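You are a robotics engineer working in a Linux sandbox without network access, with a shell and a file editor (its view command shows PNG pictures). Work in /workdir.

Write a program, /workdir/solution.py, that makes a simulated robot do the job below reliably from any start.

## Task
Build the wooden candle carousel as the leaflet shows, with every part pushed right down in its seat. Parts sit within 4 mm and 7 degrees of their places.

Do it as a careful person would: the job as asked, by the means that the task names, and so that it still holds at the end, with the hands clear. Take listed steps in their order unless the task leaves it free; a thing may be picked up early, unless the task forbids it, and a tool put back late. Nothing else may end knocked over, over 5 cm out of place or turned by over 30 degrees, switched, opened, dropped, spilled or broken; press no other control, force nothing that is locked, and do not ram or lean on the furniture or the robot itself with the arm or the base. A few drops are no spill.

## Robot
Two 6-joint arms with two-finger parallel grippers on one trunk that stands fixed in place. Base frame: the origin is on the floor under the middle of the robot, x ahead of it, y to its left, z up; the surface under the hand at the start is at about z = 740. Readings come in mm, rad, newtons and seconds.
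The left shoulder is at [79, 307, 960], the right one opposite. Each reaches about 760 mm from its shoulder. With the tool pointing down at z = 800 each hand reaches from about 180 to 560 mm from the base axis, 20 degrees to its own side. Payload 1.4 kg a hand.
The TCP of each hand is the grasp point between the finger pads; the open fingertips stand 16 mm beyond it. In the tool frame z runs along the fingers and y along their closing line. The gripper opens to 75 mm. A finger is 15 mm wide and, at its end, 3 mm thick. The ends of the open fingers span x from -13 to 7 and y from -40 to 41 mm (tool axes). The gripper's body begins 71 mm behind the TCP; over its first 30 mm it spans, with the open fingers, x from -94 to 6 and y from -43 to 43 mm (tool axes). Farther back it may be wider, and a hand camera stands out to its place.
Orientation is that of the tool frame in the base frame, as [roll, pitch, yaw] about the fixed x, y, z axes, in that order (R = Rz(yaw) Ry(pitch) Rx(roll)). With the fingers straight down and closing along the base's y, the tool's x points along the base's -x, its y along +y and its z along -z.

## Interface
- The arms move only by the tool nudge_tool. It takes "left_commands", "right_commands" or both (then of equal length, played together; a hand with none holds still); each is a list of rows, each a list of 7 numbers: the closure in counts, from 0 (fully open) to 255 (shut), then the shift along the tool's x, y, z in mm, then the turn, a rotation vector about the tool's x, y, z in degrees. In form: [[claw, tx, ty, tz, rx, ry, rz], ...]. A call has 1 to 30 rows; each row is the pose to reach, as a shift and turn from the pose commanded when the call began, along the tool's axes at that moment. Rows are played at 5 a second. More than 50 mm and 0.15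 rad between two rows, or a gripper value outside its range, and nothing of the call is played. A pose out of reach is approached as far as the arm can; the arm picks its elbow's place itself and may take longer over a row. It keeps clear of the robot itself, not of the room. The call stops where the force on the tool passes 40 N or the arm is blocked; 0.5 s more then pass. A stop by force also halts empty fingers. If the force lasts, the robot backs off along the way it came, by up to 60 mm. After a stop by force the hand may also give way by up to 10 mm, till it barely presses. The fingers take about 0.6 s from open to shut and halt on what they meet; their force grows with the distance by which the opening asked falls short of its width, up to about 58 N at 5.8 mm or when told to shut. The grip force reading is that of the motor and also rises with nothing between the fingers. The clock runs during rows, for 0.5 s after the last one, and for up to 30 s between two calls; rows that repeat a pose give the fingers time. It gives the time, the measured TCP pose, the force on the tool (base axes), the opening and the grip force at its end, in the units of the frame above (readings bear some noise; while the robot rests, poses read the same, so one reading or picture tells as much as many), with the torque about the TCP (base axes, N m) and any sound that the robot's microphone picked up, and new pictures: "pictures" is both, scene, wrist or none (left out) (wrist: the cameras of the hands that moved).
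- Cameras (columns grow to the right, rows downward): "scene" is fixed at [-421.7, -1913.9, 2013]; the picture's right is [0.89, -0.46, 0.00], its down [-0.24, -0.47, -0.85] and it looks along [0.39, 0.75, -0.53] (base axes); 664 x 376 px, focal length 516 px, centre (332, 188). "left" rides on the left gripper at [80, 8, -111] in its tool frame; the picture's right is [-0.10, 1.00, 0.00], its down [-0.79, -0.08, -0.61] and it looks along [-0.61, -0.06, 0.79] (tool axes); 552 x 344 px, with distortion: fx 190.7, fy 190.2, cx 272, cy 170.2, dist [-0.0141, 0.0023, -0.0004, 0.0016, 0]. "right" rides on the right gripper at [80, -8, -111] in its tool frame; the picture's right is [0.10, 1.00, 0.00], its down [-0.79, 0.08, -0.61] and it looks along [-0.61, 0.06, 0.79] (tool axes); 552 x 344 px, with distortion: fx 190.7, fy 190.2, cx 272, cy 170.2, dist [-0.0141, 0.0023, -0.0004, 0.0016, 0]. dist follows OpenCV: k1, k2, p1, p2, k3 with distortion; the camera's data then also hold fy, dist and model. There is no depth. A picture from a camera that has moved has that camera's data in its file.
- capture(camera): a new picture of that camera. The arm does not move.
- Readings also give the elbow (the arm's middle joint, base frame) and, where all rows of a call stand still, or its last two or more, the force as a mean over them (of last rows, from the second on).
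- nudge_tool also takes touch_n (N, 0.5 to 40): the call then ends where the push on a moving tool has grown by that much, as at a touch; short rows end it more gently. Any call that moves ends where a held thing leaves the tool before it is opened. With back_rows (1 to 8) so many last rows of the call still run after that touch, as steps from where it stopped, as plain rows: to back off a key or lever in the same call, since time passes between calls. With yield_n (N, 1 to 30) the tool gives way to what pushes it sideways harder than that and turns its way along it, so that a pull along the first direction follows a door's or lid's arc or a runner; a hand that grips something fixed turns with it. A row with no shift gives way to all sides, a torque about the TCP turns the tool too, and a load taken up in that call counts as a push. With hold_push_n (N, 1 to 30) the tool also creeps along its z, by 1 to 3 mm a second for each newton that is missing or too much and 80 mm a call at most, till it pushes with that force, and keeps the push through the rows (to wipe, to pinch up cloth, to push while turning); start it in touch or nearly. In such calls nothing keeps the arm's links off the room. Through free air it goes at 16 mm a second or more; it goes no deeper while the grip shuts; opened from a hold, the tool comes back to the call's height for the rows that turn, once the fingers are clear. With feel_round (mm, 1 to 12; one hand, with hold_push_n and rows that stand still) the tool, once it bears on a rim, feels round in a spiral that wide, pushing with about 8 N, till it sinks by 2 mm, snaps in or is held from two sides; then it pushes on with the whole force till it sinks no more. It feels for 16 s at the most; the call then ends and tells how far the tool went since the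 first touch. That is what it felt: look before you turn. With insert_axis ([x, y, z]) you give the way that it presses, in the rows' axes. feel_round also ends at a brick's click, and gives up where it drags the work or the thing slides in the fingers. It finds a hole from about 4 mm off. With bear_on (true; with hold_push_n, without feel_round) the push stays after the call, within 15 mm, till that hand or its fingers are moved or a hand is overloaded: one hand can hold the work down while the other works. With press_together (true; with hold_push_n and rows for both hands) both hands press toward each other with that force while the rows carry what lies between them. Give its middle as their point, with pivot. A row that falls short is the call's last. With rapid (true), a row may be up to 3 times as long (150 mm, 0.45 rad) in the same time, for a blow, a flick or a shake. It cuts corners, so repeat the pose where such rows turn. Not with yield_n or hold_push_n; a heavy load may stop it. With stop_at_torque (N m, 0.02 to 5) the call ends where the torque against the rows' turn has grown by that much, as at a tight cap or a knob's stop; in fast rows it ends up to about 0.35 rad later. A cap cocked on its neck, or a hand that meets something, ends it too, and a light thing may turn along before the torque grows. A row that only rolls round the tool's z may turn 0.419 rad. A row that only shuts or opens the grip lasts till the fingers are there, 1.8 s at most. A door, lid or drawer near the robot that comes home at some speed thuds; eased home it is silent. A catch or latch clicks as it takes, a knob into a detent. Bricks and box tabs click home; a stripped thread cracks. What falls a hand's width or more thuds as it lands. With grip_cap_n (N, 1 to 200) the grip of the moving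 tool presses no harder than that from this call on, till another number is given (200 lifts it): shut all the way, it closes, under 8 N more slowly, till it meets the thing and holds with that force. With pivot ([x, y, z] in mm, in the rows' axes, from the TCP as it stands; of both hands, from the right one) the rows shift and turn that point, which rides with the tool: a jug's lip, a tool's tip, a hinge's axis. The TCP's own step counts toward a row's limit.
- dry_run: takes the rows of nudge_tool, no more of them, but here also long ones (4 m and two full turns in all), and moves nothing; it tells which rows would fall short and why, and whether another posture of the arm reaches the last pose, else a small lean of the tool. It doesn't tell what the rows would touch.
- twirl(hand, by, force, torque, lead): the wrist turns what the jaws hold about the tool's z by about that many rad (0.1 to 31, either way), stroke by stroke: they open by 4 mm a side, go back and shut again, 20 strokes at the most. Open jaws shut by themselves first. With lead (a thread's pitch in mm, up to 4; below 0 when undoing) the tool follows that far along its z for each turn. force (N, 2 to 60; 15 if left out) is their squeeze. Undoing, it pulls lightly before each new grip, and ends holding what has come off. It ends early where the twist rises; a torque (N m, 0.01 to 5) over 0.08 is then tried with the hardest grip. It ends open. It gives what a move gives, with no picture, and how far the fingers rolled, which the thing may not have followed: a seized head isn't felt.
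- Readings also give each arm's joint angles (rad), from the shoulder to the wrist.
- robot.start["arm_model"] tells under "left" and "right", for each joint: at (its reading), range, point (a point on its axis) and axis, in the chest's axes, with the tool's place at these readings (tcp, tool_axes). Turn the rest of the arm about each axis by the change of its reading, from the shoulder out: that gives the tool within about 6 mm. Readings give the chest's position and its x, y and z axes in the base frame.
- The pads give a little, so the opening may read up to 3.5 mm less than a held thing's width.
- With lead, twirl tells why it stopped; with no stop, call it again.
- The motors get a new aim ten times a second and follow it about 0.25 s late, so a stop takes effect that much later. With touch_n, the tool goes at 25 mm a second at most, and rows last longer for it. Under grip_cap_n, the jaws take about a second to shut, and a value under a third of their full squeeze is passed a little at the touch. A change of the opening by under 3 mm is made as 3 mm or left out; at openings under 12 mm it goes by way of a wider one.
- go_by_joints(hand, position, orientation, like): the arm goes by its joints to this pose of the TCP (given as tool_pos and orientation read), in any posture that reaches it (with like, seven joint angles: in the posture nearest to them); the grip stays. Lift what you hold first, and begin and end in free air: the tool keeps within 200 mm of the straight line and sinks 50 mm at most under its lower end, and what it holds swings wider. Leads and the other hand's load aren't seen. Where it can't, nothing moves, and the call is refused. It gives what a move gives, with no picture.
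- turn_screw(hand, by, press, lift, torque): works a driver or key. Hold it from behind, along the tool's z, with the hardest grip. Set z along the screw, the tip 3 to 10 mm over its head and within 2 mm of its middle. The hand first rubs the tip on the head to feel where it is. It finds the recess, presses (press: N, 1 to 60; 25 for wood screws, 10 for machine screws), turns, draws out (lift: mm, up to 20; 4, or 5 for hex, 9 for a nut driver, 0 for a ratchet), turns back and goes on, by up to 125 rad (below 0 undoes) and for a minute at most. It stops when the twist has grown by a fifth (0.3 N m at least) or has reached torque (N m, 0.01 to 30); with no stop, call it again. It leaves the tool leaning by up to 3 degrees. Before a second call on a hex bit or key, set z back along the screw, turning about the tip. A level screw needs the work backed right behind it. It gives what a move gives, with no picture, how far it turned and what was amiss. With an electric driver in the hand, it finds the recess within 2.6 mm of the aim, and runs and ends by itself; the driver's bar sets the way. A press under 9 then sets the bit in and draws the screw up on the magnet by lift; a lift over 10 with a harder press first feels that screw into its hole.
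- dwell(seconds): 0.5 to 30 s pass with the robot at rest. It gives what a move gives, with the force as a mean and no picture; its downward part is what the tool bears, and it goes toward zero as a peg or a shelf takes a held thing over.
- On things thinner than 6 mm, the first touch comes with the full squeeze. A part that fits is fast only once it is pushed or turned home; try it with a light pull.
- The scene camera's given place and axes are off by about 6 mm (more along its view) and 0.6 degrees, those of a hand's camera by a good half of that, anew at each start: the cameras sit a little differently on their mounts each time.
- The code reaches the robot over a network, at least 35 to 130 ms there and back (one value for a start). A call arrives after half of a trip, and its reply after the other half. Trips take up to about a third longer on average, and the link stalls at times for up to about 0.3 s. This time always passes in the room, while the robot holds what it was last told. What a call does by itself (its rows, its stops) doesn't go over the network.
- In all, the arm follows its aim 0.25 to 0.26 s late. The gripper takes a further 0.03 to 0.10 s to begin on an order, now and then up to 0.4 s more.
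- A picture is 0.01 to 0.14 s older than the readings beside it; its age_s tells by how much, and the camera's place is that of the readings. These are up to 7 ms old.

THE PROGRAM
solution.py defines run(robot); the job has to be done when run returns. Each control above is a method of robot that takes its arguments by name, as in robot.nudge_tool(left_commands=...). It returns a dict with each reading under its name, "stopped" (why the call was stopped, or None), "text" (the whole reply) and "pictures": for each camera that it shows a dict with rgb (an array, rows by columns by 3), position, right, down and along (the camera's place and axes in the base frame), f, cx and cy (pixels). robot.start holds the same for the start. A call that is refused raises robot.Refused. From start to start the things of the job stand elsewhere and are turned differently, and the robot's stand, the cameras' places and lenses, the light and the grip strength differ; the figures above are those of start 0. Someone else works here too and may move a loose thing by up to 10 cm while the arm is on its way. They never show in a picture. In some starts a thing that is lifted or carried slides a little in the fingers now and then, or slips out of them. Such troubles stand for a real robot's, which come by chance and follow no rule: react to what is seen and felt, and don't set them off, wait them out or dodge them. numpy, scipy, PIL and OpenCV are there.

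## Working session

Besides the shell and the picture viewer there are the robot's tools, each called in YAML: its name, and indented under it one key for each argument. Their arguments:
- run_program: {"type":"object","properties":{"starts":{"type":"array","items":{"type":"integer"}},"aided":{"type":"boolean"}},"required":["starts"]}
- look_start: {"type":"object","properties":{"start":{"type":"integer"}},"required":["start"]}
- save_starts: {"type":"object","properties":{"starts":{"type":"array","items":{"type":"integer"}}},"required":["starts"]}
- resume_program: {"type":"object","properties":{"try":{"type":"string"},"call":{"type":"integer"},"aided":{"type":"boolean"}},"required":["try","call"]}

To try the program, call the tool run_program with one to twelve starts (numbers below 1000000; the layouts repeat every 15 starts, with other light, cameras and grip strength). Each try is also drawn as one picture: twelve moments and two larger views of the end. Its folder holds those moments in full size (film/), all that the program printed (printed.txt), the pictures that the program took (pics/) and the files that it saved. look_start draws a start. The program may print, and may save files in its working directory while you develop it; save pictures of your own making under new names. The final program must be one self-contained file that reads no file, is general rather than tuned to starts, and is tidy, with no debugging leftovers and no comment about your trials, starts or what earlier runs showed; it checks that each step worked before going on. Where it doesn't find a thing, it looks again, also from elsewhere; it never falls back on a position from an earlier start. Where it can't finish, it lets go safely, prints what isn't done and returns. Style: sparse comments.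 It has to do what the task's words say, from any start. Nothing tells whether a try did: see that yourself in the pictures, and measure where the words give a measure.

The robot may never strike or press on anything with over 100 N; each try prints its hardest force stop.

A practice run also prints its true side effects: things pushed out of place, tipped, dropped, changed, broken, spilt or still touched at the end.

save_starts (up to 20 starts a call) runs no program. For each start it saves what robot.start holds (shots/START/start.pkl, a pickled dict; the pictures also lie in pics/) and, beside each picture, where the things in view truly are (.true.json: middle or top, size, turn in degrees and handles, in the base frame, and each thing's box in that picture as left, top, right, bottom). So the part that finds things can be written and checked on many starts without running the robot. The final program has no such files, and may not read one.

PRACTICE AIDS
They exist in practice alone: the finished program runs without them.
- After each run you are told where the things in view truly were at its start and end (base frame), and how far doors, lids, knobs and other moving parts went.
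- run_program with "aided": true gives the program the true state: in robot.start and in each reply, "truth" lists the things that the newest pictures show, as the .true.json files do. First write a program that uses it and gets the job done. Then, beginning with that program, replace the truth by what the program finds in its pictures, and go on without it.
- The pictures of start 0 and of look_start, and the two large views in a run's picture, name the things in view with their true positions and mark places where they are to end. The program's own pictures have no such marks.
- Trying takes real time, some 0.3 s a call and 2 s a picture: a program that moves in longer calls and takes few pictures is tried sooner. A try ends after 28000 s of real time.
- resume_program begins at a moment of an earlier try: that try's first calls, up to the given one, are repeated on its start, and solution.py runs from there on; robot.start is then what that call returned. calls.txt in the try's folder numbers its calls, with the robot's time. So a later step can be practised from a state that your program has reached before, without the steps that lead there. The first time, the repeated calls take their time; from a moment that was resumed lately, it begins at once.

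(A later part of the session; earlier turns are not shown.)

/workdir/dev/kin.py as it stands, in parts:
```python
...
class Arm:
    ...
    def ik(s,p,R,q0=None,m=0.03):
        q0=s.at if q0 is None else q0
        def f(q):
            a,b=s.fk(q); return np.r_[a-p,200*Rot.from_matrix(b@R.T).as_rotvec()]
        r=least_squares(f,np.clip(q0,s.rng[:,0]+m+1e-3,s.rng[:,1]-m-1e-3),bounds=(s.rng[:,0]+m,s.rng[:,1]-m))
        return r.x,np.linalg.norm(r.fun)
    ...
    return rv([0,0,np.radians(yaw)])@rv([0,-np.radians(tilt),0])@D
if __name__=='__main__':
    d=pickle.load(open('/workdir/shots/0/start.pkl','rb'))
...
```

```bash
cd /workdir; cat > dev/cam.py <<'E'
import numpy as np, cv2, pickle
from scipy.spatial.transform import Rotation as Rot
def rv(v): return Rot.from_rotvec(v).as_matrix()
def campose(p):
    R=np.array([p['right'],p['down'],p['along']]).T
    u,s,v=np.linalg.svd(R); return u@v,np.array(p['position'],float)
def projc(p,X):
    z=np.maximum(X[...,2],1e-3); x=X[...,0]/z; y=X[...,1]/z
    k1,k2,p1,p2,k3=p['dist']; r2=np.minimum(x*x+y*y,9)
    g=1+r2*(k1+r2*k2)
    xd=x*g+2*p1*x*y+p2*(r2+2*x*x); yd=y*g+p1*(r2+2*y*y)+2*p2*x*y
    return np.stack([p['f']*xd+p['cx'],p['fy']*yd+p['cy']],-1)
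def proj(p,R,t,P): return projc(p,(P-t)@R)
def rays(p,uv):
    K=np.array([[p['f'],0,p['cx']],[0,p['fy'],p['cy']],[0,0,1]])
    n=cv2.undistortPoints(np.asarray(uv,float).reshape(-1,1,2),K,np.array(p['dist'])).reshape(-1,2)
    return np.c_[n,np.ones(len(n))]
def top(p,R,t,z=740,res=1.5,x=(850,100),y=(700,-750),img=None):
    X,Y=np.meshgrid(np.arange(x[0],x[1],-res),np.arange(y[0],y[1],-res),indexing='ij')
    uv=proj(p,R,t,np.stack([X,Y,X*0+z],-1)).astype(np.float32)
    return cv2.remap(p['rgb'] if img is None else img,uv[...,0],uv[...,1],cv2.INTER_LINEAR)
E
python3 - <<'E'
import sys; sys.path.insert(0,'/workdir/dev')
from cam import *
st,L=pickle.load(open('/workdir/runs/004_start7/log.pkl','rb'))
V=[(s,r) for s,p,R,r,t in L if r['pictures']]
print(len(V))
ims=[]
for s,r in V[3::12]:
    p=r['pictures'][s]; R,t=campose(p)
    Rt=Rot.from_euler('xyz',r[s+'_orientation']).as_matrix()
    print(s,Rt.T@(t-r[s+'_tool_pos']),(Rt.T@R).round(4).tolist(),p['age_s'])
    im=top(p,R,t,res=2).copy()
    for th in st['truth']:
        c=th['centre']; cv2.circle(im,(int((700-c[1])/2),int((850-c[0])/2)),3,(255,0,255))
    ims.append(im[...,::-1])
cv2.imwrite('/workdir/v/a.png',np.vstack([np.hstack(ims[i:i+2]) for i in (0,2,4)]))
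E
```

```text
72
right [  78.92975848   -7.12971441 -110.06439206] [[0.0958, -0.7864, -0.6103], [0.9954, 0.077, 0.0571], [0.0021, -0.613, 0.7901]] 0.118
right [  78.68835106   -8.14532583 -110.23904514] [[0.0967, -0.7867, -0.6097], [0.9953, 0.0757, 0.0603], [-0.0013, -0.6127, 0.7904]] 0.11
right [  79.10496583   -6.67721694 -110.09009563] [[0.096, -0.7871, -0.6093], [0.9954, 0.0754, 0.0594], [-0.0008, -0.6122, 0.7907]] 0.123
left [  80.03082546    8.2246223  -110.88486175] [[-0.0984, -0.7872, -0.6088], [0.9951, -0.0767, -0.0617], [0.0019, -0.612, 0.7909]] 0.107
left [  80.25990043    8.54726599 -111.18984948] [[-0.099, -0.7874, -0.6085], [0.9951, -0.0783, -0.0605], [0.0, -0.6115, 0.7913]] 0.11
left [  80.68874212    8.35755131 -110.83595189] [[-0.0973, -0.7863, -0.6102], [0.9953, -0.077, -0.0594], [-0.0003, -0.6131, 0.79]] 0.117
```

View /workdir/v/a.png

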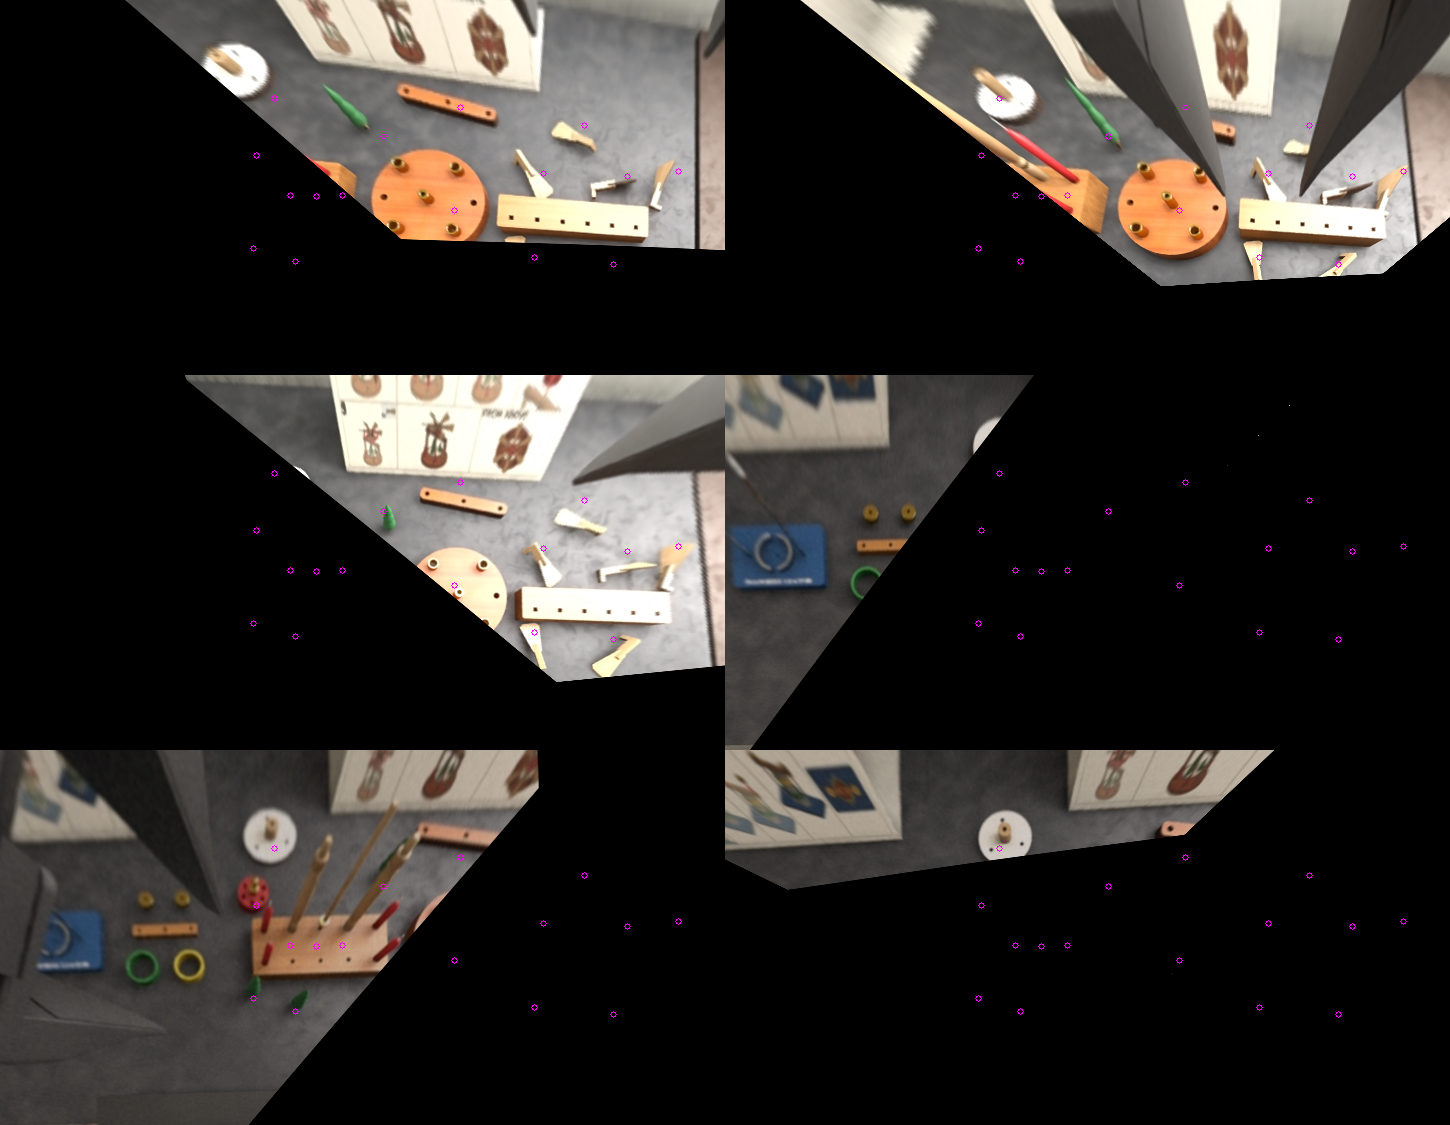

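```bash
cd /workdir; cat > dev/sfm.py <<'E'
import sys; sys.path.insert(0,'/workdir/dev')
from cam import *
import scipy.sparse as sp, scipy.sparse.linalg as sla, itertools
def load(run):
    st,L=pickle.load(open(f'/workdir/runs/{run}/log.pkl','rb'))
    V=[]
    for s,p,R,r,t in L:
        for c,pic in r['pictures'].items():
            if c!='scene': V.append(dict(side=c,pic=pic,r=r,cp=p,cR=R,tag=t))
    for v in V:
        v['R'],v['t']=campose(v['pic']); v['R0'],v['t0']=v['R'].copy(),v['t'].copy()
    return st,V
def handmask(side):
    m=np.full((344,552),255,np.uint8)
    pts=np.array([[222,344],[160,300],[120,245],[120,228],[215,132],[224,136],[222,205],[310,205],[312,142],[324,142],[402,232],[365,300],[325,344]])
    if side=='left': pts=np.array([[232,344],[180,300],[150,232],[228,140],[240,142],[240,205],[322,205],[318,130],[335,130],[430,235],[390,300],[340,344]])
    cv2.fillPoly(m,[pts],0); return cv2.erode(m,np.ones((13,13)))
def feats(v,sift,RES=1.2):
    p=v['pic']; m=handmask(v['side'])
    g=np.log(p['rgb'].astype(np.float32).mean(2)+8)
    out=[]
    for mode in (0,1):
        if mode==0:
            a=cv2.resize(g,None,fx=2,fy=2,interpolation=cv2.INTER_CUBIC); mm=cv2.resize(m,None,fx=2,fy=2); s=12
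        else:
            a=top(p,v['R'],v['t'],res=RES,img=g); mm=cv2.erode(top(p,v['R'],v['t'],res=RES,img=m),np.ones((9,9))); s=12
        h=a-cv2.GaussianBlur(a,(0,0),s); h=cv2.GaussianBlur(h,(0,0),1.0); n=np.sqrt(cv2.GaussianBlur(h*h,(0,0),s)+0.02**2)
        im=np.clip(128+50*h/n,0,255).astype(np.uint8)
        k,d=sift.detectAndCompute(im,(mm>250).astype(np.uint8))
        if not k: out.append(None); continue
        uv=np.array([q.pt for q in k])
        if mode==0: uv=(uv+.5)/2-.5
        else: uv=proj(p,v['R'],v['t'],np.c_[850-uv[:,1]*RES,700-uv[:,0]*RES,uv[:,0]*0+740])
        d=np.sqrt(d/d.sum(1,keepdims=True))
        out.append((uv,d.astype(np.float32)))
    return out
def match(V):
    sift=cv2.SIFT_create(1800,contrastThreshold=0.03)
    for v in V: v['F']=feats(v,sift)
    M=[]
    for i,j in itertools.combinations(range(len(V)),2):
        a,b=V[i],V[j]; P=[]
        for mode in (0,1):
            if a['F'][mode] is None or b['F'][mode] is None: continue
            (ua,da),(ub,db)=a['F'][mode],b['F'][mode]
            if len(ub)<3: continue
            S=da@db.T; k=S.argmax(1); s1=S[np.arange(len(k)),k].copy(); back=S.argmax(0); S[np.arange(len(k)),k]=0; s2=S.max(1)
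            ok=(np.sqrt(2-2*np.minimum(s1,1))<0.8*np.sqrt(2-2*np.minimum(s2,1)))&(back[k]==np.arange(len(k)))
            P+=[(mode,x,k[x],*ua[x],*ub[k[x]]) for x in np.nonzero(ok)[0]]
        if len(P)<15: continue
        P=np.array(P); ra=rays(a['pic'],P[:,3:5]); rb=rays(b['pic'],P[:,5:7])
        E,inl=cv2.findEssentialMat(ra[:,:2],rb[:,:2],np.eye(3),cv2.RANSAC,0.999,1.0/190)
        if inl is None or inl.sum()<15: continue
        for r in P[inl.ravel()>0]: M.append(((i,int(r[0]),int(r[1])),(j,int(r[0]),int(r[2]))))
    par={}
    def f(x):
        while par.setdefault(x,x)!=x: par[x]=par[par[x]]; x=par[x]
        return x
    for a,b in M: par[f(a)]=f(b)
    T={}
    for x in par: T.setdefault(f(x),[]).append(x)
    obs=[]; n=0
    for tr in T.values():
        ims=[x[0] for x in tr]
        if len(tr)<3 or len(set(ims))<len(ims): continue
        for i,m,k in tr: obs.append((i,n,*rays(V[i]['pic'],V[i]['F'][m][0][k])[0,:2]))
        n+=1
    for v in V: del v['F']
    return np.array(obs),n
def skew(v):
    z=0*v[...,0]; return np.stack([np.stack([z,-v[...,2],v[...,1]],-1),np.stack([v[...,2],z,-v[...,0]],-1),np.stack([-v[...,1],v[...,0],z],-1)],-2)
def tri(V,obs,n):
    ci=obs[:,0].astype(int); pi=obs[:,1].astype(int)
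    R=np.array([v['R'] for v in V])[ci]; t=np.array([v['t'] for v in V])[ci]
    d=np.einsum('nij,nj->ni',R,np.c_[obs[:,2:],np.ones(len(obs))]); d/=np.linalg.norm(d,axis=1)[:,None]
    Pm=np.eye(3)-d[:,:,None]*d[:,None,:]
    A=np.zeros((n,3,3))+1e-4*np.eye(3); b=np.zeros((n,3))+1e-4*np.array([600,0,740]); np.add.at(A,pi,Pm); np.add.at(b,pi,np.einsum('nij,nj->ni',Pm,t))
    return np.linalg.solve(A,b[...,None])[...,0]
def ba(V,obs,n,sched,X=None,plane=False):
    ci=obs[:,0].astype(int); pi=obs[:,1].astype(int); m=len(V); N=len(obs)
    if X is None: X=tri(V,obs,n)
    for c in sched:
        Rs=np.array([v['R'] for v in V]); ts=np.array([v['t'] for v in V])
        R=Rs[ci]; d=X[pi]-ts[ci]; Xc=np.einsum('nji,nj->ni',R,d); z=np.maximum(Xc[:,2],20)
        e=190*(Xc[:,:2]/z[:,None]-obs[:,2:]); en=np.linalg.norm(e,axis=1)
        w=np.sqrt(1/(1+(en/c)**2))*(Xc[:,2]>30)/0.5
        Jp=190*np.stack([np.c_[1/z,0*z,-Xc[:,0]/z**2],np.c_[0*z,1/z,-Xc[:,1]/z**2]],1)@R.transpose(0,2,1)*w[:,None,None]
        Jc=np.concatenate([-Jp,Jp@skew(d)],2)
        rows=np.arange(2*N).reshape(N,2)
        A=sp.coo_matrix((Jc.ravel(),(np.repeat(rows,6),(ci[:,None,None]*6+np.arange(6)+np.zeros((1,2,1),int)).ravel())),shape=(2*N,6*m)).tocsr()
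        B=sp.coo_matrix((Jp.ravel(),(np.repeat(rows,3),(pi[:,None,None]*3+np.arange(3)+np.zeros((1,2,1),int)).ravel())),shape=(2*N,3*n)).tocsr()
        r=(e*w[:,None]).ravel()
        Hp=np.zeros((n,3,3))+np.eye(3)/100**2; np.add.at(Hp,pi,Jp.transpose(0,2,1)@Jp)
        gp=B.T@r
        if plane:
            dz=X[:,2]-740; wz=(1/(1+(dz/plane)**2))**2/1.0**2*(X[:,0]<680); Hp[:,2,2]+=wz; gp[2::3]+=wz*dz
        Hi=sp.block_diag(list(np.linalg.inv(Hp))).tocsr()
        pw=np.tile(np.r_[[1/12**2]*3,[1/0.08**2]*3],m)
        pe=np.concatenate([np.r_[v['t']-v['t0'],Rot.from_matrix(v['R']@v['R0'].T).as_rotvec()] for v in V])
        W=A.T@B
        S=(A.T@A-W@Hi@W.T).toarray()+np.diag(pw)
        dc=-np.linalg.solve(S,A.T@r+pw*pe-W@(Hi@gp)); dp=-Hi@(gp+W.T@dc)
        X=X+dp.reshape(-1,3)
        for v,x in zip(V,dc.reshape(-1,6)): v['t']=v['t']+x[:3]; v['R']=rv(x[3:])@v['R']
    C=np.linalg.inv(S)
    for i,v in enumerate(V): v['n']=int(((ci==i)&(en<1.5)).sum()); v['H']=S[6*i:6*i+6,6*i:6*i+6]
    print('median err',np.median(en),'inl',(en<1.5).mean(),'pts',n)
    return X,en
if __name__=='__main__':
    run=sys.argv[1]; st,V=load(run)
    obs,n=match(V)
    X,en=ba(V,obs,n,[30,30,20,20,10,10,5,5])
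    X,en=ba(V,obs,n,[5,3,3,2,2,1,1,1])
    print(np.histogram(X[X[:,0]<680,2],np.arange(700,790,4)))
    for pl in (20,10,5,3,2): X,en=ba(V,obs,n,[1,1,.7],X,pl)
    print(np.histogram(X[X[:,0]<680,2],np.arange(730,772,1)))
    print([v['n'] for v in V])
    pickle.dump((st,V,obs,X,en),open(f'/workdir/runs/{run}/sfm.pkl','wb'))
E
(time python3 dev/sfm.py 004_start7) 2>&1 & (python3 dev/sfm.py 004_start12 > /tmp/o12 2>&1); wait; cat /tmp/o12
```

```text
median err 0.40342752531170556 inl 0.8804613771408598 pts 5545
median err 0.3378730146494597 inl 0.8894855581328842 pts 5545
(array([  2,   0,   4,   0,   1,   2,   8,  31, 205, 652, 457, 422, 453,
       244, 183, 156, 145, 143,  74,  54,  48,  42]), array([700, 704, 708, 712, 716, 720, 724, 728, 732, 736, 740, 744, 748,
       752, 756, 760, 764, 768, 772, 776, 780, 784, 788]))
median err 0.5645083086295012 inl 0.8361984048806838 pts 5545
median err 0.487668789344757 inl 0.8173238854818722 pts 5545
median err 0.43179683266264923 inl 0.8300022242699628 pts 5545
median err 0.40487793153464174 inl 0.8417590797877411 pts 5545
median err 0.3902159393849598 inl 0.8480823615391948 pts 5545
(array([   1,    3,    3,    7,   13,   17,   18,   36,  101, 1312, 1449,
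         61,   30,   14,   16,   19,   20,   11,   17,   22,   14,   13,
          6,   10,    9,   11,   11,    6,    4,   14,    9,    2,    3,
          3,    4,    2,    1,    3,    2,    5,    1]), array([730, 731, 732, 733, 734, 735, 736, 737, 738, 739, 740, 741, 742,
       743, 744, 745, 746, 747, 748, 749, 750, 751, 752, 753, 754, 755,
       756, 757, 758, 759, 760, 761, 762, 763, 764, 765, 766, 767, 768,
       769, 770, 771]))
[674, 610, 772, 782, 329, 499, 423, 603, 643, 152, 188, 225, 493, 770, 767, 197, 750, 852, 296, 526, 788, 262, 148, 761, 731, 639, 572, 557, 398, 256, 465, 385, 408, 552, 549, 450, 167, 110, 215, 195, 146, 170, 281, 209, 256, 298, 146, 124, 82, 325, 372, 130, 87, 381, 222, 400, 36, 291, 293, 316, 246, 252, 217, 342, 418, 150, 329, 107, 331, 206, 205, 163]

real	7m20.563s
user	6m4.436s
sys	0m9.695s
median err 0.4706660806943103 inl 0.8666892171233134 pts 4731
median err 0.3878558228896367 inl 0.875521479309956 pts 4731
(array([  1,   1,   1,   1,   1,   1,   3,   7,   1,  12,  56, 228, 370,
       497, 484, 311, 181, 198, 202, 178, 107,  85]), array([700, 704, 708, 712, 716, 720, 724, 728, 732, 736, 740, 744, 748,
       752, 756, 760, 764, 768, 772, 776, 780, 784, 788]))
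median err 0.7034976656856943 inl 0.8113654301499605 pts 4731
median err 0.5852128274233642 inl 0.7813357387153756 pts 4731
median err 0.5219734901006614 inl 0.7942270830984327 pts 4731
median err 0.4808443275379202 inl 0.8095613936182208 pts 4731
median err 0.455228407083119 inl 0.8211748787912955 pts 4731
(array([  10,   11,   13,   11,   15,   34,   34,   46,  105, 1085, 1326,
         45,   33,   16,   22,   12,   13,   17,   19,   20,   18,   20,
         10,   13,    4,   18,   13,    8,    8,   15,   10,    9,    7,
          8,   10,    7,   10,    9,    5,    3,    4]), array([730, 731, 732, 733, 734, 735, 736, 737, 738, 739, 740, 741, 742,
       743, 744, 745, 746, 747, 748, 749, 750, 751, 752, 753, 754, 755,
       756, 757, 758, 759, 760, 761, 762, 763, 764, 765, 766, 767, 768,
       769, 770, 771]))
[507, 355, 483, 516, 143, 229, 250, 449, 420, 43, 138, 84, 278, 562, 498, 157, 440, 522, 154, 284, 555, 189, 75, 425, 485, 374, 346, 415, 231, 114, 270, 206, 275, 375, 347, 283, 166, 105, 251, 214, 177, 233, 420, 325, 314, 419, 200, 117, 75, 436, 473, 214, 110, 554, 287, 544, 73, 352, 406, 346, 330, 282, 206, 385, 563, 155, 437, 141, 412, 195, 239, 216]
```

```bash
cd /workdir; cat > dev/an2.py <<'E'
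import sys; sys.path.insert(0,'/workdir/dev')
from cam import *
from kin import Arm
from scipy.optimize import least_squares
np.set_printoptions(suppress=True,linewidth=200,precision=1)
def frames(A,q):
    R=np.eye(3); t=np.zeros(3); P=[];Z=[]
    for i in range(6):
        P.append(R@A.pt[i]+t); Z.append(R@A.ax[i])
        r=rv(A.ax[i]*(q[i]-A.at[i])); t=t+R@(A.pt[i]-r@A.pt[i]); R=R@r
    return np.array(P),np.array(Z),R@A.tcp+t,R@A.R0
def prep(run):
    st,V,obs,X,en=pickle.load(open(f'/workdir/runs/{run}/sfm.pkl','rb'))
    out={}
    for side in ('left','right'):
        A=Arm(st,side); W=[v for v in V if v['side']==side]
        for v in W:
            r=v['r']; v['p']=np.array(r[side+'_tool_pos']); v['Rt']=Rot.from_euler('xyz',r[side+'_orientation']).as_matrix()
            v['q']=A.ik(v['p'],v['Rt'],np.array(r[side+'_joint angles'])[A.idx],m=-0.1)[0]
            v['qc']=A.ik(v['cp'],v['cR'],v['q'],m=-0.1)[0]
        mt=np.mean([v['Rt'].T@(v['t0']-v['p']) for v in W],0); mR=Rot.from_matrix([v['Rt'].T@v['R0'] for v in W]).mean().as_matrix()
        out[side]=(A,W,mt,mR)
    return out
if __name__=='__main__':
  for run in sys.argv[1:]:
    for side,(A,W,mt,mR) in prep(run).items():
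        print(run,side,mt,np.std([v['Rt'].T@(v['t0']-v['p']) for v in W],0),mR.round(4).tolist())
        for v in W[::2]:
            Rt=v['R']@mR.T; p=v['t']-Rt@mt
            qt,e=A.ik(p,Rt,v['q'],m=-0.3)
            print((v['q']*1000).round().astype(int),'lag',((v['q']-v['qc'])*1000).round().astype(int),'dq',((qt-v['q'])*1000).round().astype(int),'dp',p-v['p'],np.degrees(Rot.from_matrix(Rt@v['Rt'].T).as_rotvec()),v['n'])
E
python3 dev/an2.py 004_start7 004_start12
```

```text
004_start7 left [  80.7    8.3 -111. ] [0.4 0.4 0.2] [[-0.0984, -0.7868, -0.6094], [0.9952, -0.0774, -0.0607], [0.0006, -0.6124, 0.7906]]
[-613  405 1243 1445 1371  949] lag [  3 -13  14 -11   8  -8] dq [ 10 -41 114 -59 -11 -14] dp [ -7.2 -10.9 -13.4] [-0.8  0.2 -1.4] 167
[-254  696  661 1321 1473 -152] lag [-3 10  7  1 12 12] dq [  1 -32 104 -51   5 -12] dp [ -4.1  -0.3 -13. ] [ 0.3  1.3 -0.6] 215
[-303  177 1354 1261 1647  853] lag [ -4 -10   7 -11   6 -10] dq [ 11 -21  71 -28   4  -1] dp [ -6.3  -5.4 -12.5] [-0.2  1.2 -0.6] 146
[ -79 -342 2086  777 1848  180] lag [ -4   6  -8   9 -10  12] dq [ 21  -4  52 -28  18   3] dp [ -4.1  -3.4 -13.7] [ 0.7  1.1 -0.5] 281
[  30 -212 1900 1173 1717 -671] lag [ -2  -8  15 -14  -5   6] dq [ 24  25  18 -21  14   9] dp [ 3.  -4.1 -9.5] [ 0.7  1.2 -0.7] 256
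[-196   45 1625 1436 1631  492] lag [-5 -4  6 -5 -6 -8] dq [ 16 -19  69 -43  -3   0] dp [ -4.4  -5.5 -12.2] [-0.3  0.4 -0.9] 146
[  179   506  1059   984  1810 -1032] lag [ -4 -18  19 -14  -6   8] dq [  8   3  36 -24  18 -11] dp [ -0.2  -1.2 -10.1] [ 1.4  0.8 -0.4] 82
[ 230 -384 1980  985 1931  432] lag [ -6   4  -6  11 -12  -8] dq [ 24  -3  56 -33  26  -1] dp [ -2.7  -1.2 -14.4] [ 1.5  0.8 -0.6] 372
[  -8  597  993  879 1216 -455] lag [ -4 -15  16   2  12  11] dq [  2   7  29 -19  15 -14] dp [  0.4   1.7 -12. ] [ 1.1  0.7 -0.2] 87
[ 153   27 1861  675 1573 1095] lag [  6  -9 -10  14  11  -9] dq [ 17   8  40 -32  20 -11] dp [ -3.6  -2.6 -14.7] [ 1.5  0.7 -0.9] 222
[ 369  356 1323 1290 1592 -926] lag [ -1 -16  18 -14   8   9] dq [  7  53 -50  25  20 -11] dp [ 6.8 -1.7 -5.4] [ 1.7  1.  -0.9] 36
[ 352 -158 1833  867 1795  943] lag [  1   5  -4 -16  13  -7] dq [ 16   5  51 -37  29 -11] dp [ -1.6   0.3 -15.8] [ 2.   0.5 -0.5] 293
[ 405 -565 2124 1003 1634 1008] lag [-11   1  -5   9 -16 -13] dq [ 28   6  57 -46  33   0] dp [  0.6  -1.3 -16.9] [ 1.8  0.2 -0.6] 246
[ 841 -187 1977 1099 1938  -25] lag [-5  5 -6 -6 -6  5] dq [ -1  40  19 -38  29 -21] dp [  7.4   0.2 -11.3] [ 2.5 -0.3 -0.6] 217
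[ 487  185 1463 1043 1870  483] lag [ -3  13  -5 -14   9  -1] dq [  4  17  25 -20  22 -18] dp [  1.3   2.5 -12.2] [ 2.1  0.7 -0.6] 418
[ 722  211 1540 1335 1772  445] lag [  6  -8 -10  -7   2 -12] dq [  2  23  21 -29  24 -21] dp [  4.4   1.6 -11.3] [ 1.8 -0.1 -1.2] 329
[ 727   29 1656  965 1764  120] lag [ -3  13 -12  -7  10  -8] dq [  3  23  29 -33  31 -25] dp [  5.1   2.1 -13.7] [ 2.6 -0.4 -0.6] 331
[ 780  509 1055 1127 1503  146] lag [ -5  17 -10  -9 -13  -7] dq [ -8  35   1 -10  25 -33] dp [  9.3   3.7 -15.4] [ 2.5 -0.5 -0.7] 205
004_start7 right [  79.2   -7.8 -110.4] [0.6 1.  0.4] [[0.0964, -0.7868, -0.6096], [0.9953, 0.0764, 0.0588], [0.0003, -0.6124, 0.7905]]
[-724  -31 1667 1103 1532 -193] lag [  0 -12  18  11   1   2] dq [ 12 -62  60 -84  16 -45] dp [ 2.7 -3.4  5.3] [-4.8 -2.5  2.6] 674
[-525  192 1781  644 1496   73] lag [  7  20 -14  14  12  -8] dq [ 17 -63  70 -91  20 -43] dp [2.7 0.5 8. ] [-4.4 -3.2  2.4] 772
[-742  482 1564 1119 1327  942] lag [  6 -15   7 -12   6  -2] dq [  8 -41  51 -91  27 -51] dp [ 2.7 -5.8 -1.6] [-4.8 -2.9  3.3] 329
[-194  539 1408 1277 1902 -392] lag [ -4  19 -12  -2  -8   7] dq [  27  -63   92 -114   18  -27] dp [ 6.8  4.4 -1.7] [-1.7 -4.1  3. ] 423
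[-671 -446 2132 1057 1297 -390] lag [  4  -4   9 -10   9  -6] dq [  3 -67  35 -54  16 -53] dp [ 1.1 -5.9  5. ] [-5.2 -3.2  2.5] 643
[-231  727 1307 1176 1776  794] lag [  5  23 -14  -6  -9 -12] dq [  24  -55   85 -116   24  -36] dp [ 7.8  2.9 -0.8] [-2.3 -4.1  3.4] 188
[-178  225 1852  503 1827  913] lag [ -4  14  -4  -5  -9 -11] dq [ 20 -61  68 -91  27 -38] dp [ 1.2  3.1 10.6] [-3.1 -3.7  2. ] 493
[-439   16 1722 1329 1339 -157] lag [  2 -18  19 -15   6   8] dq [ 20 -58  51 -83  24 -39] dp [ 5.3 -3.2 -0.9] [-3.8 -4.4  3.1] 767
[-204 -301 1919 1425 1544 -726] lag [  0  -3  12 -13  -7   7] dq [ 30 -59  32 -61  21 -25] dp [ 6.9 -0.1  2.5] [-2.3 -4.7  3. ] 750
[ -73  539 1806  131 1629 1024] lag [ -5 -10   4  11 -13  -8] dq [  19  -63   88 -106   28  -40] dp [-2.4  3.9 12.7] [-3.  -4.3  1.8] 296
[  54 -252 1963 1134 1555   64] lag [  2   5  -3 -18   7  -6] dq [ 47 -59  40 -70  38 -15] dp [5.6 4.6 3.8] [-1.9 -5.2  2.8] 788
[  34 1204  567 1531 1683  824] lag [  5  45 -56  56   9  10] dq [  27 -142  158 -199   29  -34] dp [26.5  7.7 21. ] [ -1.  -10.3   3.6] 148
[ 423  -81 1814 1020 1866 -154] lag [ -8 -10   9  -8 -13   7] dq [ 56 -54  52 -73  41  -3] dp [ 0.2 11.6  5.1] [-0.1 -4.8  2.4] 731
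[  57 -220 1862 1309 1243  733] lag [ -9   9  -7 -14   2 -15] dq [ 30 -48  30 -74  36 -26] dp [5.2 0.9 0. ] [-1.9 -5.9  2.6] 572
[  367   255  1437  1096  1237 -1023] lag [-4 -9  8 -8  6  6] dq [ 28 -72  86 -97  29 -26] dp [-0.3  6.1  6.6] [ 0.  -5.6  2.3] 398
[ 755  -49 1756  838 1745 -778] lag [  4  14 -15  21  -9   5] dq [ 59 -54  54 -72  42 -12] dp [-8.2 12.3  9.2] [ 1.1 -4.5  2.5] 465
[1026  121 1548 1309 1728  392] lag [ -7  -6   3  -8  -6 -11] dq [ 58 -29  34 -79  35   0] dp [-4.7 15.6  0.4] [ 2.7 -3.8  2.9] 408
[ 786  461 1152 1282 1910 1144] lag [ -4 -10   5  -8  -8  -9] dq [ 47 -44  68 -92  40 -12] dp [-4.5 14.1  3.4] [ 1.  -4.3  2.7] 549
004_start12 left [  80.2    8.2 -110.7] [0.4 0.3 0.2] [[-0.0981, -0.7869, -0.6092], [0.9952, -0.0775, -0.0601], [0.0001, -0.6122, 0.7907]]
[-610  409 1232 1453 1374  951] lag [ 5 -8  2 -3 11 -6] dq [ 12  -6  53  -3  15 -37] dp [ -9.3  -7.7 -11.2] [-0.5  2.3 -2.8] 166
[-258  707  639 1337 1466 -161] lag [ -6  23 -18  18   5   4] dq [  5 -27 105 -25  12 -39] dp [ -9.6  -1.2 -16.7] [ 0.8  3.1 -2. ] 251
[-297  170 1363 1259 1648  864] lag [  1 -17  16 -12   7   1] dq [  9   6  29  17  17 -34] dp [ -9.6  -2.2 -12. ] [ 0.6  3.5 -2.1] 177
[ -72 -336 2084  780 1858  186] lag [  4  12 -10  12  -1  18] dq [ 11   7  34   8  14 -34] dp [ -8.9  -0.  -13.7] [ 1.5  3.5 -1.8] 420
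[  26 -209 1897 1174 1713 -675] lag [ -5  -5  12 -13  -9   3] dq [ 19   4  37   8   8 -25] dp [ -8.1  -2.1 -10.6] [ 0.9  3.  -2.3] 314
[-194   45 1624 1438 1631  496] lag [-3 -4  4 -3 -6 -3] dq [  9  -1  44  -1   4 -36] dp [-9.7 -2.  -9.2] [-0.2  2.5 -2.5] 200
[  172   496  1070   974  1806 -1042] lag [-11 -27  29 -23 -10  -2] dq [  4   0  51   2   7 -38] dp [ -6.8   1.  -16.7] [ 2.1  3.3 -1.8] 75
[ 225 -380 1976  985 1933  427] lag [-10   7 -11  12 -11 -13] dq [ 13   7  34   7  15 -34] dp [ -7.3   2.1 -12.9] [ 2.4  3.  -1.9] 473
[  -4  602  988  872 1211 -456] lag [ 0 -9 10 -4  6  9] dq [ 10   7  30  12  20 -32] dp [ -6.1  -0.7 -16.3] [ 2.   2.2 -1.2] 110
[ 151   28 1858  673 1570 1098] lag [  3  -9 -13  13   8  -6] dq [ 11  21  16   9  17 -41] dp [ -6.7   0.3 -16. ] [ 2.5  2.3 -2.1] 287
[ 365  363 1311 1298 1587 -936] lag [-5 -9  5 -6  4  0] dq [ 14  17  16  19   7 -29] dp [-6.7 -0.9 -9.8] [ 1.7  2.6 -2.4] 73
[ 339 -154 1832  876 1787  937] lag [-13   9  -5  -6   4 -13] dq [  5  16  23   7  16 -42] dp [ -5.3   3.9 -14.8] [ 3.   2.3 -1.8] 406
[ 417 -553 2120  999 1649 1018] lag [ 1 13 -9  5 -2 -4] dq [ 12  14  25   6  15 -36] dp [ -4.9   3.  -13.3] [ 2.8  1.7 -2. ] 330
[ 848 -184 1977 1097 1939  -15] lag [ 2  9 -5 -8 -6 16] dq [  7  26  19   2   6 -37] dp [-2.   3.5 -9.8] [ 3.1  1.7 -2.2] 206
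[ 485  191 1458 1045 1866  482] lag [ -6  19 -11 -12   5  -2] dq [  3  20  17  12   9 -43] dp [ -4.2   4.5 -12.8] [ 2.9  2.4 -2.1] 563
[ 723  204 1550 1331 1773  449] lag [  7 -15  -1 -11   3  -8] dq [  8  20  18   4   5 -44] dp [-3.7  3.8 -8.7] [ 2.2  1.9 -2.9] 437
[ 727   28 1658  963 1762  121] lag [ -3  13 -11  -8   9  -7] dq [  7  22  18   6  13 -40] dp [ -2.1   3.9 -12.9] [ 3.3  1.2 -2.1] 412
[ 781  502 1075 1122 1508  143] lag [ -4  10   9 -13  -8  -9] dq [  2  16  29  -3  10 -45] dp [ -1.1   4.8 -16.1] [ 2.7  0.5 -2.3] 239
004_start12 right [  80.2   -8.9 -110.9] [0.9 0.5 0.3] [[0.0969, -0.7869, -0.6095], [0.9953, 0.0767, 0.0591], [0.0002, -0.6123, 0.7906]]
[-717  -28 1664 1096 1540 -188] lag [ 7 -9 15  4  8  6] dq [  0  27  -1  10 -25  30] dp [ 3.1  4.4 -8.2] [ 2.9  0.3 -1.1] 507
[-529  188 1780  646 1492   69] lag [  3  16 -15  17   8 -12] dq [ -5  36 -17  23 -25  25] dp [ 0.5  3.4 -9.5] [ 3.   1.2 -0.9] 483
[-746  486 1568 1127 1330  933] lag [  2 -12  11  -4   9 -12] dq [ -3  21   2  11 -25  26] dp [ 0.   4.4 -5.2] [ 2.6  0.8 -1.7] 143
[-195  539 1414 1280 1901 -392] lag [-5 19 -7  2 -9  6] dq [-16  36 -22  15 -25  21] dp [-0.7 -0.6 -8.6] [ 1.5  1.  -2.2] 250
[-664 -447 2132 1059 1300 -386] lag [10 -5  9 -7 12 -2] dq [  3  30  13 -11 -24  31] dp [ 3.3  4.6 -8.2] [ 2.9  0.7 -0.9] 420
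[-232  730 1305 1179 1781  798] lag [  3  26 -17  -4  -3  -9] dq [ -9  16   7   4 -15  21] dp [-4.1  0.4 -7.5] [ 1.   1.1 -1.8] 138
[-181  225 1848  518 1822  908] lag [ -8  14  -8  10 -14 -16] dq [-23  26  -2  17 -32  11] dp [ -4.7  -2.9 -11.8] [ 2.3  1.9 -0.9] 278
[-433   27 1710 1334 1340 -155] lag [  8  -6   7 -11   7   9] dq [ -4  28   1   5 -21  27] dp [ 1.1  3.5 -5.7] [ 2.1  1.6 -1.7] 498
[-208 -302 1918 1431 1543 -724] lag [-4 -3 11 -7 -9  9] dq [-10  33   0   3 -24  26] dp [ 0.8  3.  -5.7] [ 1.9  1.8 -1.9] 440
[ -70  537 1808  139 1637 1026] lag [ -2 -12   6  19  -5  -7] dq [-20  26 -10  32 -29  10] dp [ -6.2  -4.6 -12.3] [ 1.9  2.6 -0.6] 154
[  61 -246 1959 1143 1553   66] lag [ 8 11 -8 -8  5 -5] dq [-19  26   9   5 -20   8] dp [-2.2 -0.7 -7.8] [ 1.1  2.4 -1.2] 555
[  32 1130  664 1452 1678  823] lag [  3 -29  40 -24   5   9] dq [-18 -10  68 -20  -9  18] dp [ -9.4  -6.1 -10.1] [ 0.3  2.1 -2.1] 75
[ 425  -79 1816 1019 1867 -151] lag [ -7  -7  10  -9 -12  10] dq [-27  22   7   6 -29   5] dp [-1.3 -4.3 -9.9] [ 0.7  2.4 -1.2] 485
[  67 -216 1853 1315 1249  745] lag [  1  13 -16  -7   8  -4] dq [-22  21  17  11 -16   9] dp [-2.1 -2.4 -7.1] [ 0.8  3.  -1.6] 346
[  369   251  1442  1094  1238 -1015] lag [ -1 -12  13  -9   8  14] dq [-12  39 -26  39 -21  21] dp [-2.4 -1.8 -8.8] [ 0.2  3.7 -1.4] 231
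[ 757  -47 1759  829 1749 -774] lag [  7  15 -12  12  -5  10] dq [-19  25   1  22 -40   7] dp [ -1.8  -2.4 -13.1] [-0.3  3.4 -0.2] 270
[1025  125 1559 1310 1722  390] lag [ -8  -2  13  -7 -12 -13] dq [-29  11  29  11 -21   3] dp [ -0.4  -9.9 -10.1] [-1.8  2.6 -1.7] 275
[ 790  452 1160 1289 1904 1151] lag [ -1 -19  13  -1 -14  -3] dq [-25   1  42   5 -24   4] dp [ -2.4 -11.  -12.7] [-0.9  2.9 -1.3] 347
```

```bash
cd /workdir; cat > dev/an3.py <<'E'
import sys; sys.path.insert(0,'/workdir/dev')
from an2 import *
def grav(A,q):
    P,Z,p,R=frames(A,q)
    com=[(1,(P[1]+P[2])/2,1.3),(2,(P[2]+P[3])/2,1.0),(3,(P[3]+P[4])/2,0.45),(4,P[5],0.4),(5,p+R@[-40,0,-100],0.8)]
    return np.array([sum(m*9.81e-3*Z[i]@np.cross(c-P[i],[0,0,-1]) for k,c,m in com if k>=i) for i in range(6)])
def fit(run,terms,show=True):
    Dd=prep(run)
    for side,(A,W,mt,mR) in Dd.items():
        for v in W:
            v['tau']=grav(A,v['q']); v['lag']=v['q']-v['qc']
            C=np.linalg.inv(v['H'])+np.diag([.3**2]*3+[.001**2]*3); v['L']=np.linalg.cholesky(np.linalg.inv(C)).T
    NB={'sag':6,'lag':6,'sgn':6,'gsgn':6,'sin':6,'cos':6,'lin':6,'geo':18}
    n=12+sum(NB[t] for t in terms)
    def pred(x,side,v):
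        A,W,mt,mR=Dd[side]; y=x[7+n*(side=='right'):][:n]
        dq=y[:6].copy(); k=12; pt=A.pt
        for t in terms:
            if t=='geo': A.pt=pt+y[k:k+18].reshape(6,3)*100
            else: dq+=y[k:k+6]*{'sag':v['tau']/5,'lag':v['lag']*100,'sgn':np.tanh(v['lag']/0.002),'gsgn':np.tanh(v['tau']/0.1),'sin':np.sin(v['q']),'cos':np.cos(v['q']),'lin':v['q']-A.at}[t]
            k+=NB[t]
        p,R=A.fk(v['q']+dq); A.pt=pt
        t=p+R@(mt+y[6:9]*100); Rc=R@rv(y[9:12])@mR
        G=rv(x[3:6]); c=np.array([450,0,740.])
        return G@Rc,G@(t-c)*(1+x[6])+c+x[:3]*100
    def errs(x):
        E=[]
        for side in Dd:
            for v in Dd[side][1]:
                R,t=pred(x,side,v); v['e']=np.r_[v['t']-t,Rot.from_matrix(v['R']@R.T).as_rotvec()]; E.append(v['L']@v['e'])
        return np.concatenate(E)
    pr=np.r_[[.2]*3,.002,.002,.05,.05,np.tile(np.r_[[.05]*6,[.03]*3,[.006]*3,[.05]*(n-12)],2)]
    r=least_squares(lambda x:np.r_[errs(x),x/pr],np.zeros(7+2*n),loss='soft_l1',f_scale=2,max_nfev=8); x=r.x; errs(x)
    print(run,terms,'cost',round(r.cost),'gauge',x[:3]*100,x[3:7]*1000)
    for i,side in enumerate(Dd):
        y=x[7+n*i:][:n]; e=np.array([v['e'] for v in Dd[side][1] if v['n']>200])
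        print('  ',side,'rms mm',np.sqrt((e[:,:3]**2).mean(0)),'mrad',np.sqrt((e[:,3:]**2).mean(0))*1000)
        if show:
            print('     off',y[:6]*1000,'mount',y[6:9]*100,y[9:12]*1000); k=12
            for t in terms: print('     ',t,y[k:k+NB[t]]*1000); k+=NB[t]
if __name__=='__main__':
    for terms in ([],['sag'],['sag','sgn'],['sag','sgn','gsgn'],['sag','sgn','lin'],['sag','sgn','gsgn','lin','geo']):
        fit(sys.argv[1],terms)
E
export OMP_NUM_THREADS=1 OPENBLAS_NUM_THREADS=1; (time python3 dev/an3.py 004_start7) 2>&1 & (python3 dev/an3.py 004_start12 > /tmp/o12 2>&1); wait; cat /tmp/o12
```

```text
004_start7 [] cost 2525 gauge [-2.4 -5.5 -0.1] [  2.3 -17.  -14.3  -9.4]
   left rms mm [3.3 1.8 2. ] mrad [5.1 4.6 3.1]
     off [-13.1  19.6   3.    4.2   5.9 -18.7] mount [0.4 1.6 1. ] [-3.7  4.9 -0.7]
   right rms mm [2.2 1.1 1.5] mrad [6.3 5.  2.7]
     off [ 30.5   1.2 -15.3 -49.6  25.1 -21. ] mount [ 0.9  0.  -2.7] [ -0.6  -6.2 -20.4]
004_start7 ['sag'] cost 3874 gauge [ 0.  -0.6 -0.5] [  3.3 -19.2  -5.5  -9.8]
   left rms mm [5.2 1.6 2. ] mrad [4.2 6.7 3.3]
     off [ -5.4  14.2   5.5   1.8   5.3 -10.6] mount [-0.2  0.2  0.4] [-4.2  7.4  8.1]
      sag [-0.   0.1  7.3  0.8 -0.5 -0. ]
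   right rms mm [4.8 1.9 2.2] mrad [10.6  6.   2.7]
     off [ 15.8  -8.6 -10.9 -24.2  15.9 -24.5] mount [ 0.4 -0.3 -0.1] [  5.   -7.5 -21.4]
      sag [  0.    1.8 -11.9  -1.5   0.9   0. ]
004_start7 ['sag', 'sgn'] cost 3252 gauge [-0.1 -0.8 -0.4] [  2.4 -20.8  -7.  -10.2]
   left rms mm [4.6 1.8 2.3] mrad [3.9 5.  1.8]
     off [ -5.6  13.2   3.    2.3   4.7 -11.3] mount [-0.3  0.3  0.3] [-5.   3.5  7.1]
      sag [-0.   3.7  4.1  0.8 -0.6 -0. ]
      sgn [ 2.6  2.2 -0.7  0.5  0.   1.1]
   right rms mm [4.1 1.8 1.9] mrad [8.1 5.3 2.5]
     off [ 16.5 -11.4 -11.1 -26.3  18.  -24.6] mount [ 0.5 -0.1 -0.2] [  2.6 -10.9 -23.1]
      sag [ -0.    3.9 -11.   -1.1   0.4   0. ]
      sgn [ 2.2 -1.  -0.6  0.2  5.2  1.2]
004_start7 ['sag', 'sgn', 'gsgn'] cost 3352 gauge [-0.1 -0.6 -0.5] [  2.  -21.   -5.3 -10.1]
   left rms mm [4.6 1.7 2.4] mrad [4.  5.  1.9]
     off [ -4.8   8.9   1.3   1.1   4.3 -11.9] mount [-0.2  0.3  0.2] [-4.6  3.   7.6]
      sag [ 0.   2.6  2.2  0.7 -0.1 -0. ]
      sgn [ 2.5  1.9 -0.7  0.2  0.9  1.2]
      gsgn [ 0.   8.6  1.3  1.2 -2.5 -0.6]
   right rms mm [4.3 1.9 2.3] mrad [7.5 6.3 2.2]
     off [ 15.5  -6.9  -7.2 -23.   18.  -23.9] mount [ 0.3 -0.1 -0. ] [  2.3  -9.3 -22.6]
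      sag [ 0.   3.3 -6.3 -0.7  0.2  0. ]
      sgn [ 2.3 -0.8 -0.5  1.   1.9  1. ]
      gsgn [ 0.  -6.9 -7.2 -5.4  4.4  1.8]
004_start7 ['sag', 'sgn', 'lin'] cost 3139 gauge [-0.1 -0.7 -0.4] [  2.4 -20.1  -5.8 -10.8]
   left rms mm [4.1 1.6 2.3] mrad [4.  4.6 1.9]
     off [ -4.3  11.4   2.2   3.    3.9 -12.5] mount [-0.2  0.4  0.2] [-4.9  2.1  6.9]
      sag [ 0.   7.   3.1  0.9 -0.4 -0. ]
      sgn [2.2 1.5 0.  0.3 0.6 1.1]
      lin [-3.1 -5.7  2.9  0.2  3.3 -0. ]
   right rms mm [4.  1.9 1.9] mrad [7.6 5.7 3.5]
     off [ 16.5  -9.   -9.8 -27.1  18.6 -23.9] mount [ 0.4 -0.1 -0.1] [  3.5  -9.9 -23.1]
      sag [-0.   0.3 -9.2 -0.9  0.3  0.1]
      sgn [ 2.9 -0.4 -0.3 -0.8  4.6  0.3]
      lin [ 4.9  7.5 -4.1 -1.6 -3.1 -0.8]
004_start7 ['sag', 'sgn', 'gsgn', 'lin', 'geo'] cost 3192 gauge [-0.1 -0.5 -0.5] [  1.9 -20.4  -4.  -10.3]
   left rms mm [4.  1.5 2.3] mrad [4.3 4.7 2.1]
     off [ -3.3   7.9   1.1   1.2   4.1 -12.5] mount [-0.2  0.4  0.2] [-4.4  2.6  7.7]
      sag [ 0.   4.9  1.6  0.6 -0.1 -0. ]
      sgn [ 2.2  1.3 -0.2  0.3  1.2  0.8]
      gsgn [ 0.   7.7  1.1  1.3 -2.5 -1.3]
      lin [-3.  -4.1  1.8  0.3  0.7 -0.5]
      geo [ 2.7 -5.2  0.   1.6  0.4  0.1 -1.3 -0.4  0.4  0.6  0.2  1.3  0.1 -0.5  0.4  1.3 -1.5 -0. ]
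   right rms mm [3.9 1.8 2.2] mrad [8.  6.4 3.5]
     off [ 15.   -6.3  -6.7 -22.3  16.8 -23.3] mount [ 0.3 -0.1 -0. ] [  2.8  -9.5 -22.3]
      sag [-0.   1.3 -5.8 -0.4  0.2  0. ]
      sgn [ 2.9 -0.5 -0.8  2.3  2.2  0.1]
      gsgn [ 0.  -6.3 -6.7 -4.5  5.2  1.9]
      lin [ 4.3  5.8 -3.1 -0.9 -1.8 -0.6]
      geo [-5.5  0.1 -0.  -1.  -0.  -0.   0.9  0.   1.6  0.4  0.  -4.2 -0.  -1.2 -2.   0.6  0.1 -0. ]

real	0m41.415s
user	0m36.474s
sys	0m0.150s
004_start12 [] cost 2887 gauge [-0.1  0.1 -0.5] [-5.1  0.9  4.5 -0.4]
   left rms mm [1.9 2.9 1. ] mrad [4.2 5.5 3.8]
     off [  1.7  11.6  20.7  11.5   8.2 -28.3] mount [0.1 0.6 0.3] [-0.8 -4.3 20.4]
   right rms mm [1.9 3.1 2.8] mrad [7.5 8.3 3.5]
     off [ -9.5  14.2   9.4  12.1 -17.5  11.4] mount [-0.3 -0.3  0.1] [-5.8  0.8 14.8]
004_start12 ['sag'] cost 3051 gauge [ 0.   0.1 -0.2] [ 0.8  1.4  2.5 -3.5]
   left rms mm [2.4 1.3 3. ] mrad [6.  9.4 3.5]
     off [  3.1   4.9  12.9   9.3   6.8 -25.1] mount [0.1 0.4 0.1] [-0.9 -2.3 19.5]
      sag [-0.   8.2 15.3  1.7  0.1  0. ]
   right rms mm [2.  2.6 2. ] mrad [7.4 8.8 4.1]
     off [ -8.    7.4   5.7   8.1 -13.3  11.5] mount [-0.3 -0.1  0.1] [-5.7  1.  12.9]
      sag [0.  4.9 6.9 1.  0.1 0. ]
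004_start12 ['sag', 'sgn'] cost 3833 gauge [-0.1  0.1 -0.2] [ 5.4  0.4 -4.8 -2.3]
   left rms mm [3.7 2.7 2.1] mrad [ 6.5 10.1  3.8]
     off [  5.7   5.7  11.4   8.5   5.8 -17.8] mount [0.2 0.2 0.1] [-3.5  2.4 15.1]
      sag [-0.   7.2 13.8  1.5  0.   0. ]
      sgn [ 1.4  2.6 -1.3  1.1  1.6  0.4]
   right rms mm [4.5 2.4 2.4] mrad [10.2 14.   5.8]
     off [-5.8  5.9  5.1  5.8 -7.2  9.4] mount [-0.1 -0.   0.1] [-3.6  2.4  9.6]
      sag [-0.   4.7  6.1  0.6 -0.  -0. ]
      sgn [ 2.3 -0.9  0.6 -0.5 -0.8  0.8]
004_start12 ['sag', 'sgn', 'gsgn'] cost 3608 gauge [-0.   0.1 -0.1] [ 5.3 -0.7 -5.2 -2.3]
   left rms mm [3.7 2.5 2.1] mrad [7.2 7.4 3.1]
     off [  6.4   3.2   7.9   5.1   5.8 -18.1] mount [0.1 0.2 0.1] [-5.6  0.1 15.3]
      sag [-0.   5.4  9.6  1.1  0.   0. ]
      sgn [ 1.   0.4  0.8 -2.1  1.1  1. ]
      gsgn [0.  3.2 7.9 5.  0.  0.2]
   right rms mm [5.  2.3 2.3] mrad [ 9.3 13.7  6.6]
     off [-6.   4.4  3.3  5.  -7.7  9.6] mount [-0.2 -0.   0. ] [-3.4  0.8 10. ]
      sag [-0.   3.4  4.   0.5 -0.  -0. ]
      sgn [ 2.4 -0.2  0.6 -0.4 -1.6  0.4]
      gsgn [-0.   4.4  3.3  3.8 -1.3 -0.2]
004_start12 ['sag', 'sgn', 'lin'] cost 3864 gauge [-0.1  0.1 -0.2] [ 5.4  0.6 -4.5 -2.5]
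   left rms mm [3.7 2.5 2. ] mrad [ 6.6 10.6  4.3]
     off [  5.    5.9  11.2   8.5   5.8 -16.4] mount [0.2 0.2 0.1] [-3.8  2.7 13.7]
      sag [-0.   7.2 13.5  1.4  0.   0. ]
      sgn [ 1.4  2.1 -1.4  0.7  1.5  0.2]
      lin [ 1.8 -0.7 -0.8 -2.3 -0.1 -8.2]
   right rms mm [4.4 2.3 2.3] mrad [10.4 14.1  5.6]
     off [-5.7  5.7  5.1  5.6 -7.   9.2] mount [-0.1 -0.   0.1] [-3.6  2.3  9.4]
      sag [ 0.   4.6  6.   0.6 -0.  -0. ]
      sgn [ 2.3 -0.7  0.7 -0.7 -0.8  0.7]
      lin [ 0.4 -1.3 -0.3 -1.4  0.2 -0.6]
004_start12 ['sag', 'sgn', 'gsgn', 'lin', 'geo'] cost 3586 gauge [-0.   0.1 -0.1] [ 5.5 -0.5 -5.  -2.4]
   left rms mm [3.6 2.2 2. ] mrad [7.6 7.5 3.6]
     off [  5.4   3.2   7.8   5.2   5.6 -17.1] mount [0.1 0.2 0.1] [-5.9  0.4 14.4]
      sag [-0.   4.9  9.5  1.1  0.   0. ]
      sgn [ 0.8  1.   0.4 -1.7  1.   0.6]
      gsgn [ 0.   3.3  7.8  5.1 -0.1  0.1]
      lin [ 2.1  0.3 -1.4 -1.8 -0.  -7.2]
      geo [ 0.9  0.1 -0.  -0.1 -0.  -0.2  0.3  0.1 -0.4  0.   0.  -0.4 -0.   0.1  0.1 -1.4 -1.1  0. ]
   right rms mm [4.8 2.2 2.2] mrad [ 9.4 13.7  6.3]
     off [-6.   4.3  3.4  4.8 -7.5  9.4] mount [-0.2 -0.   0. ] [-3.5  0.8  9.8]
      sag [ 0.   3.4  4.   0.5 -0.  -0. ]
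      sgn [ 2.4 -0.2  0.6 -0.5 -1.7  0.4]
      gsgn [-0.   4.3  3.4  3.7 -1.3 -0.2]
      lin [ 0.3 -1.  -0.9 -1.   0.4 -0.9]
      geo [ 0.6 -1.1 -0.   0.5  0.   0.2 -0.2 -0.  -0.6 -0.2 -0.   0.7  0.  -0.1  0.3 -0.8  0.6  0. ]
```

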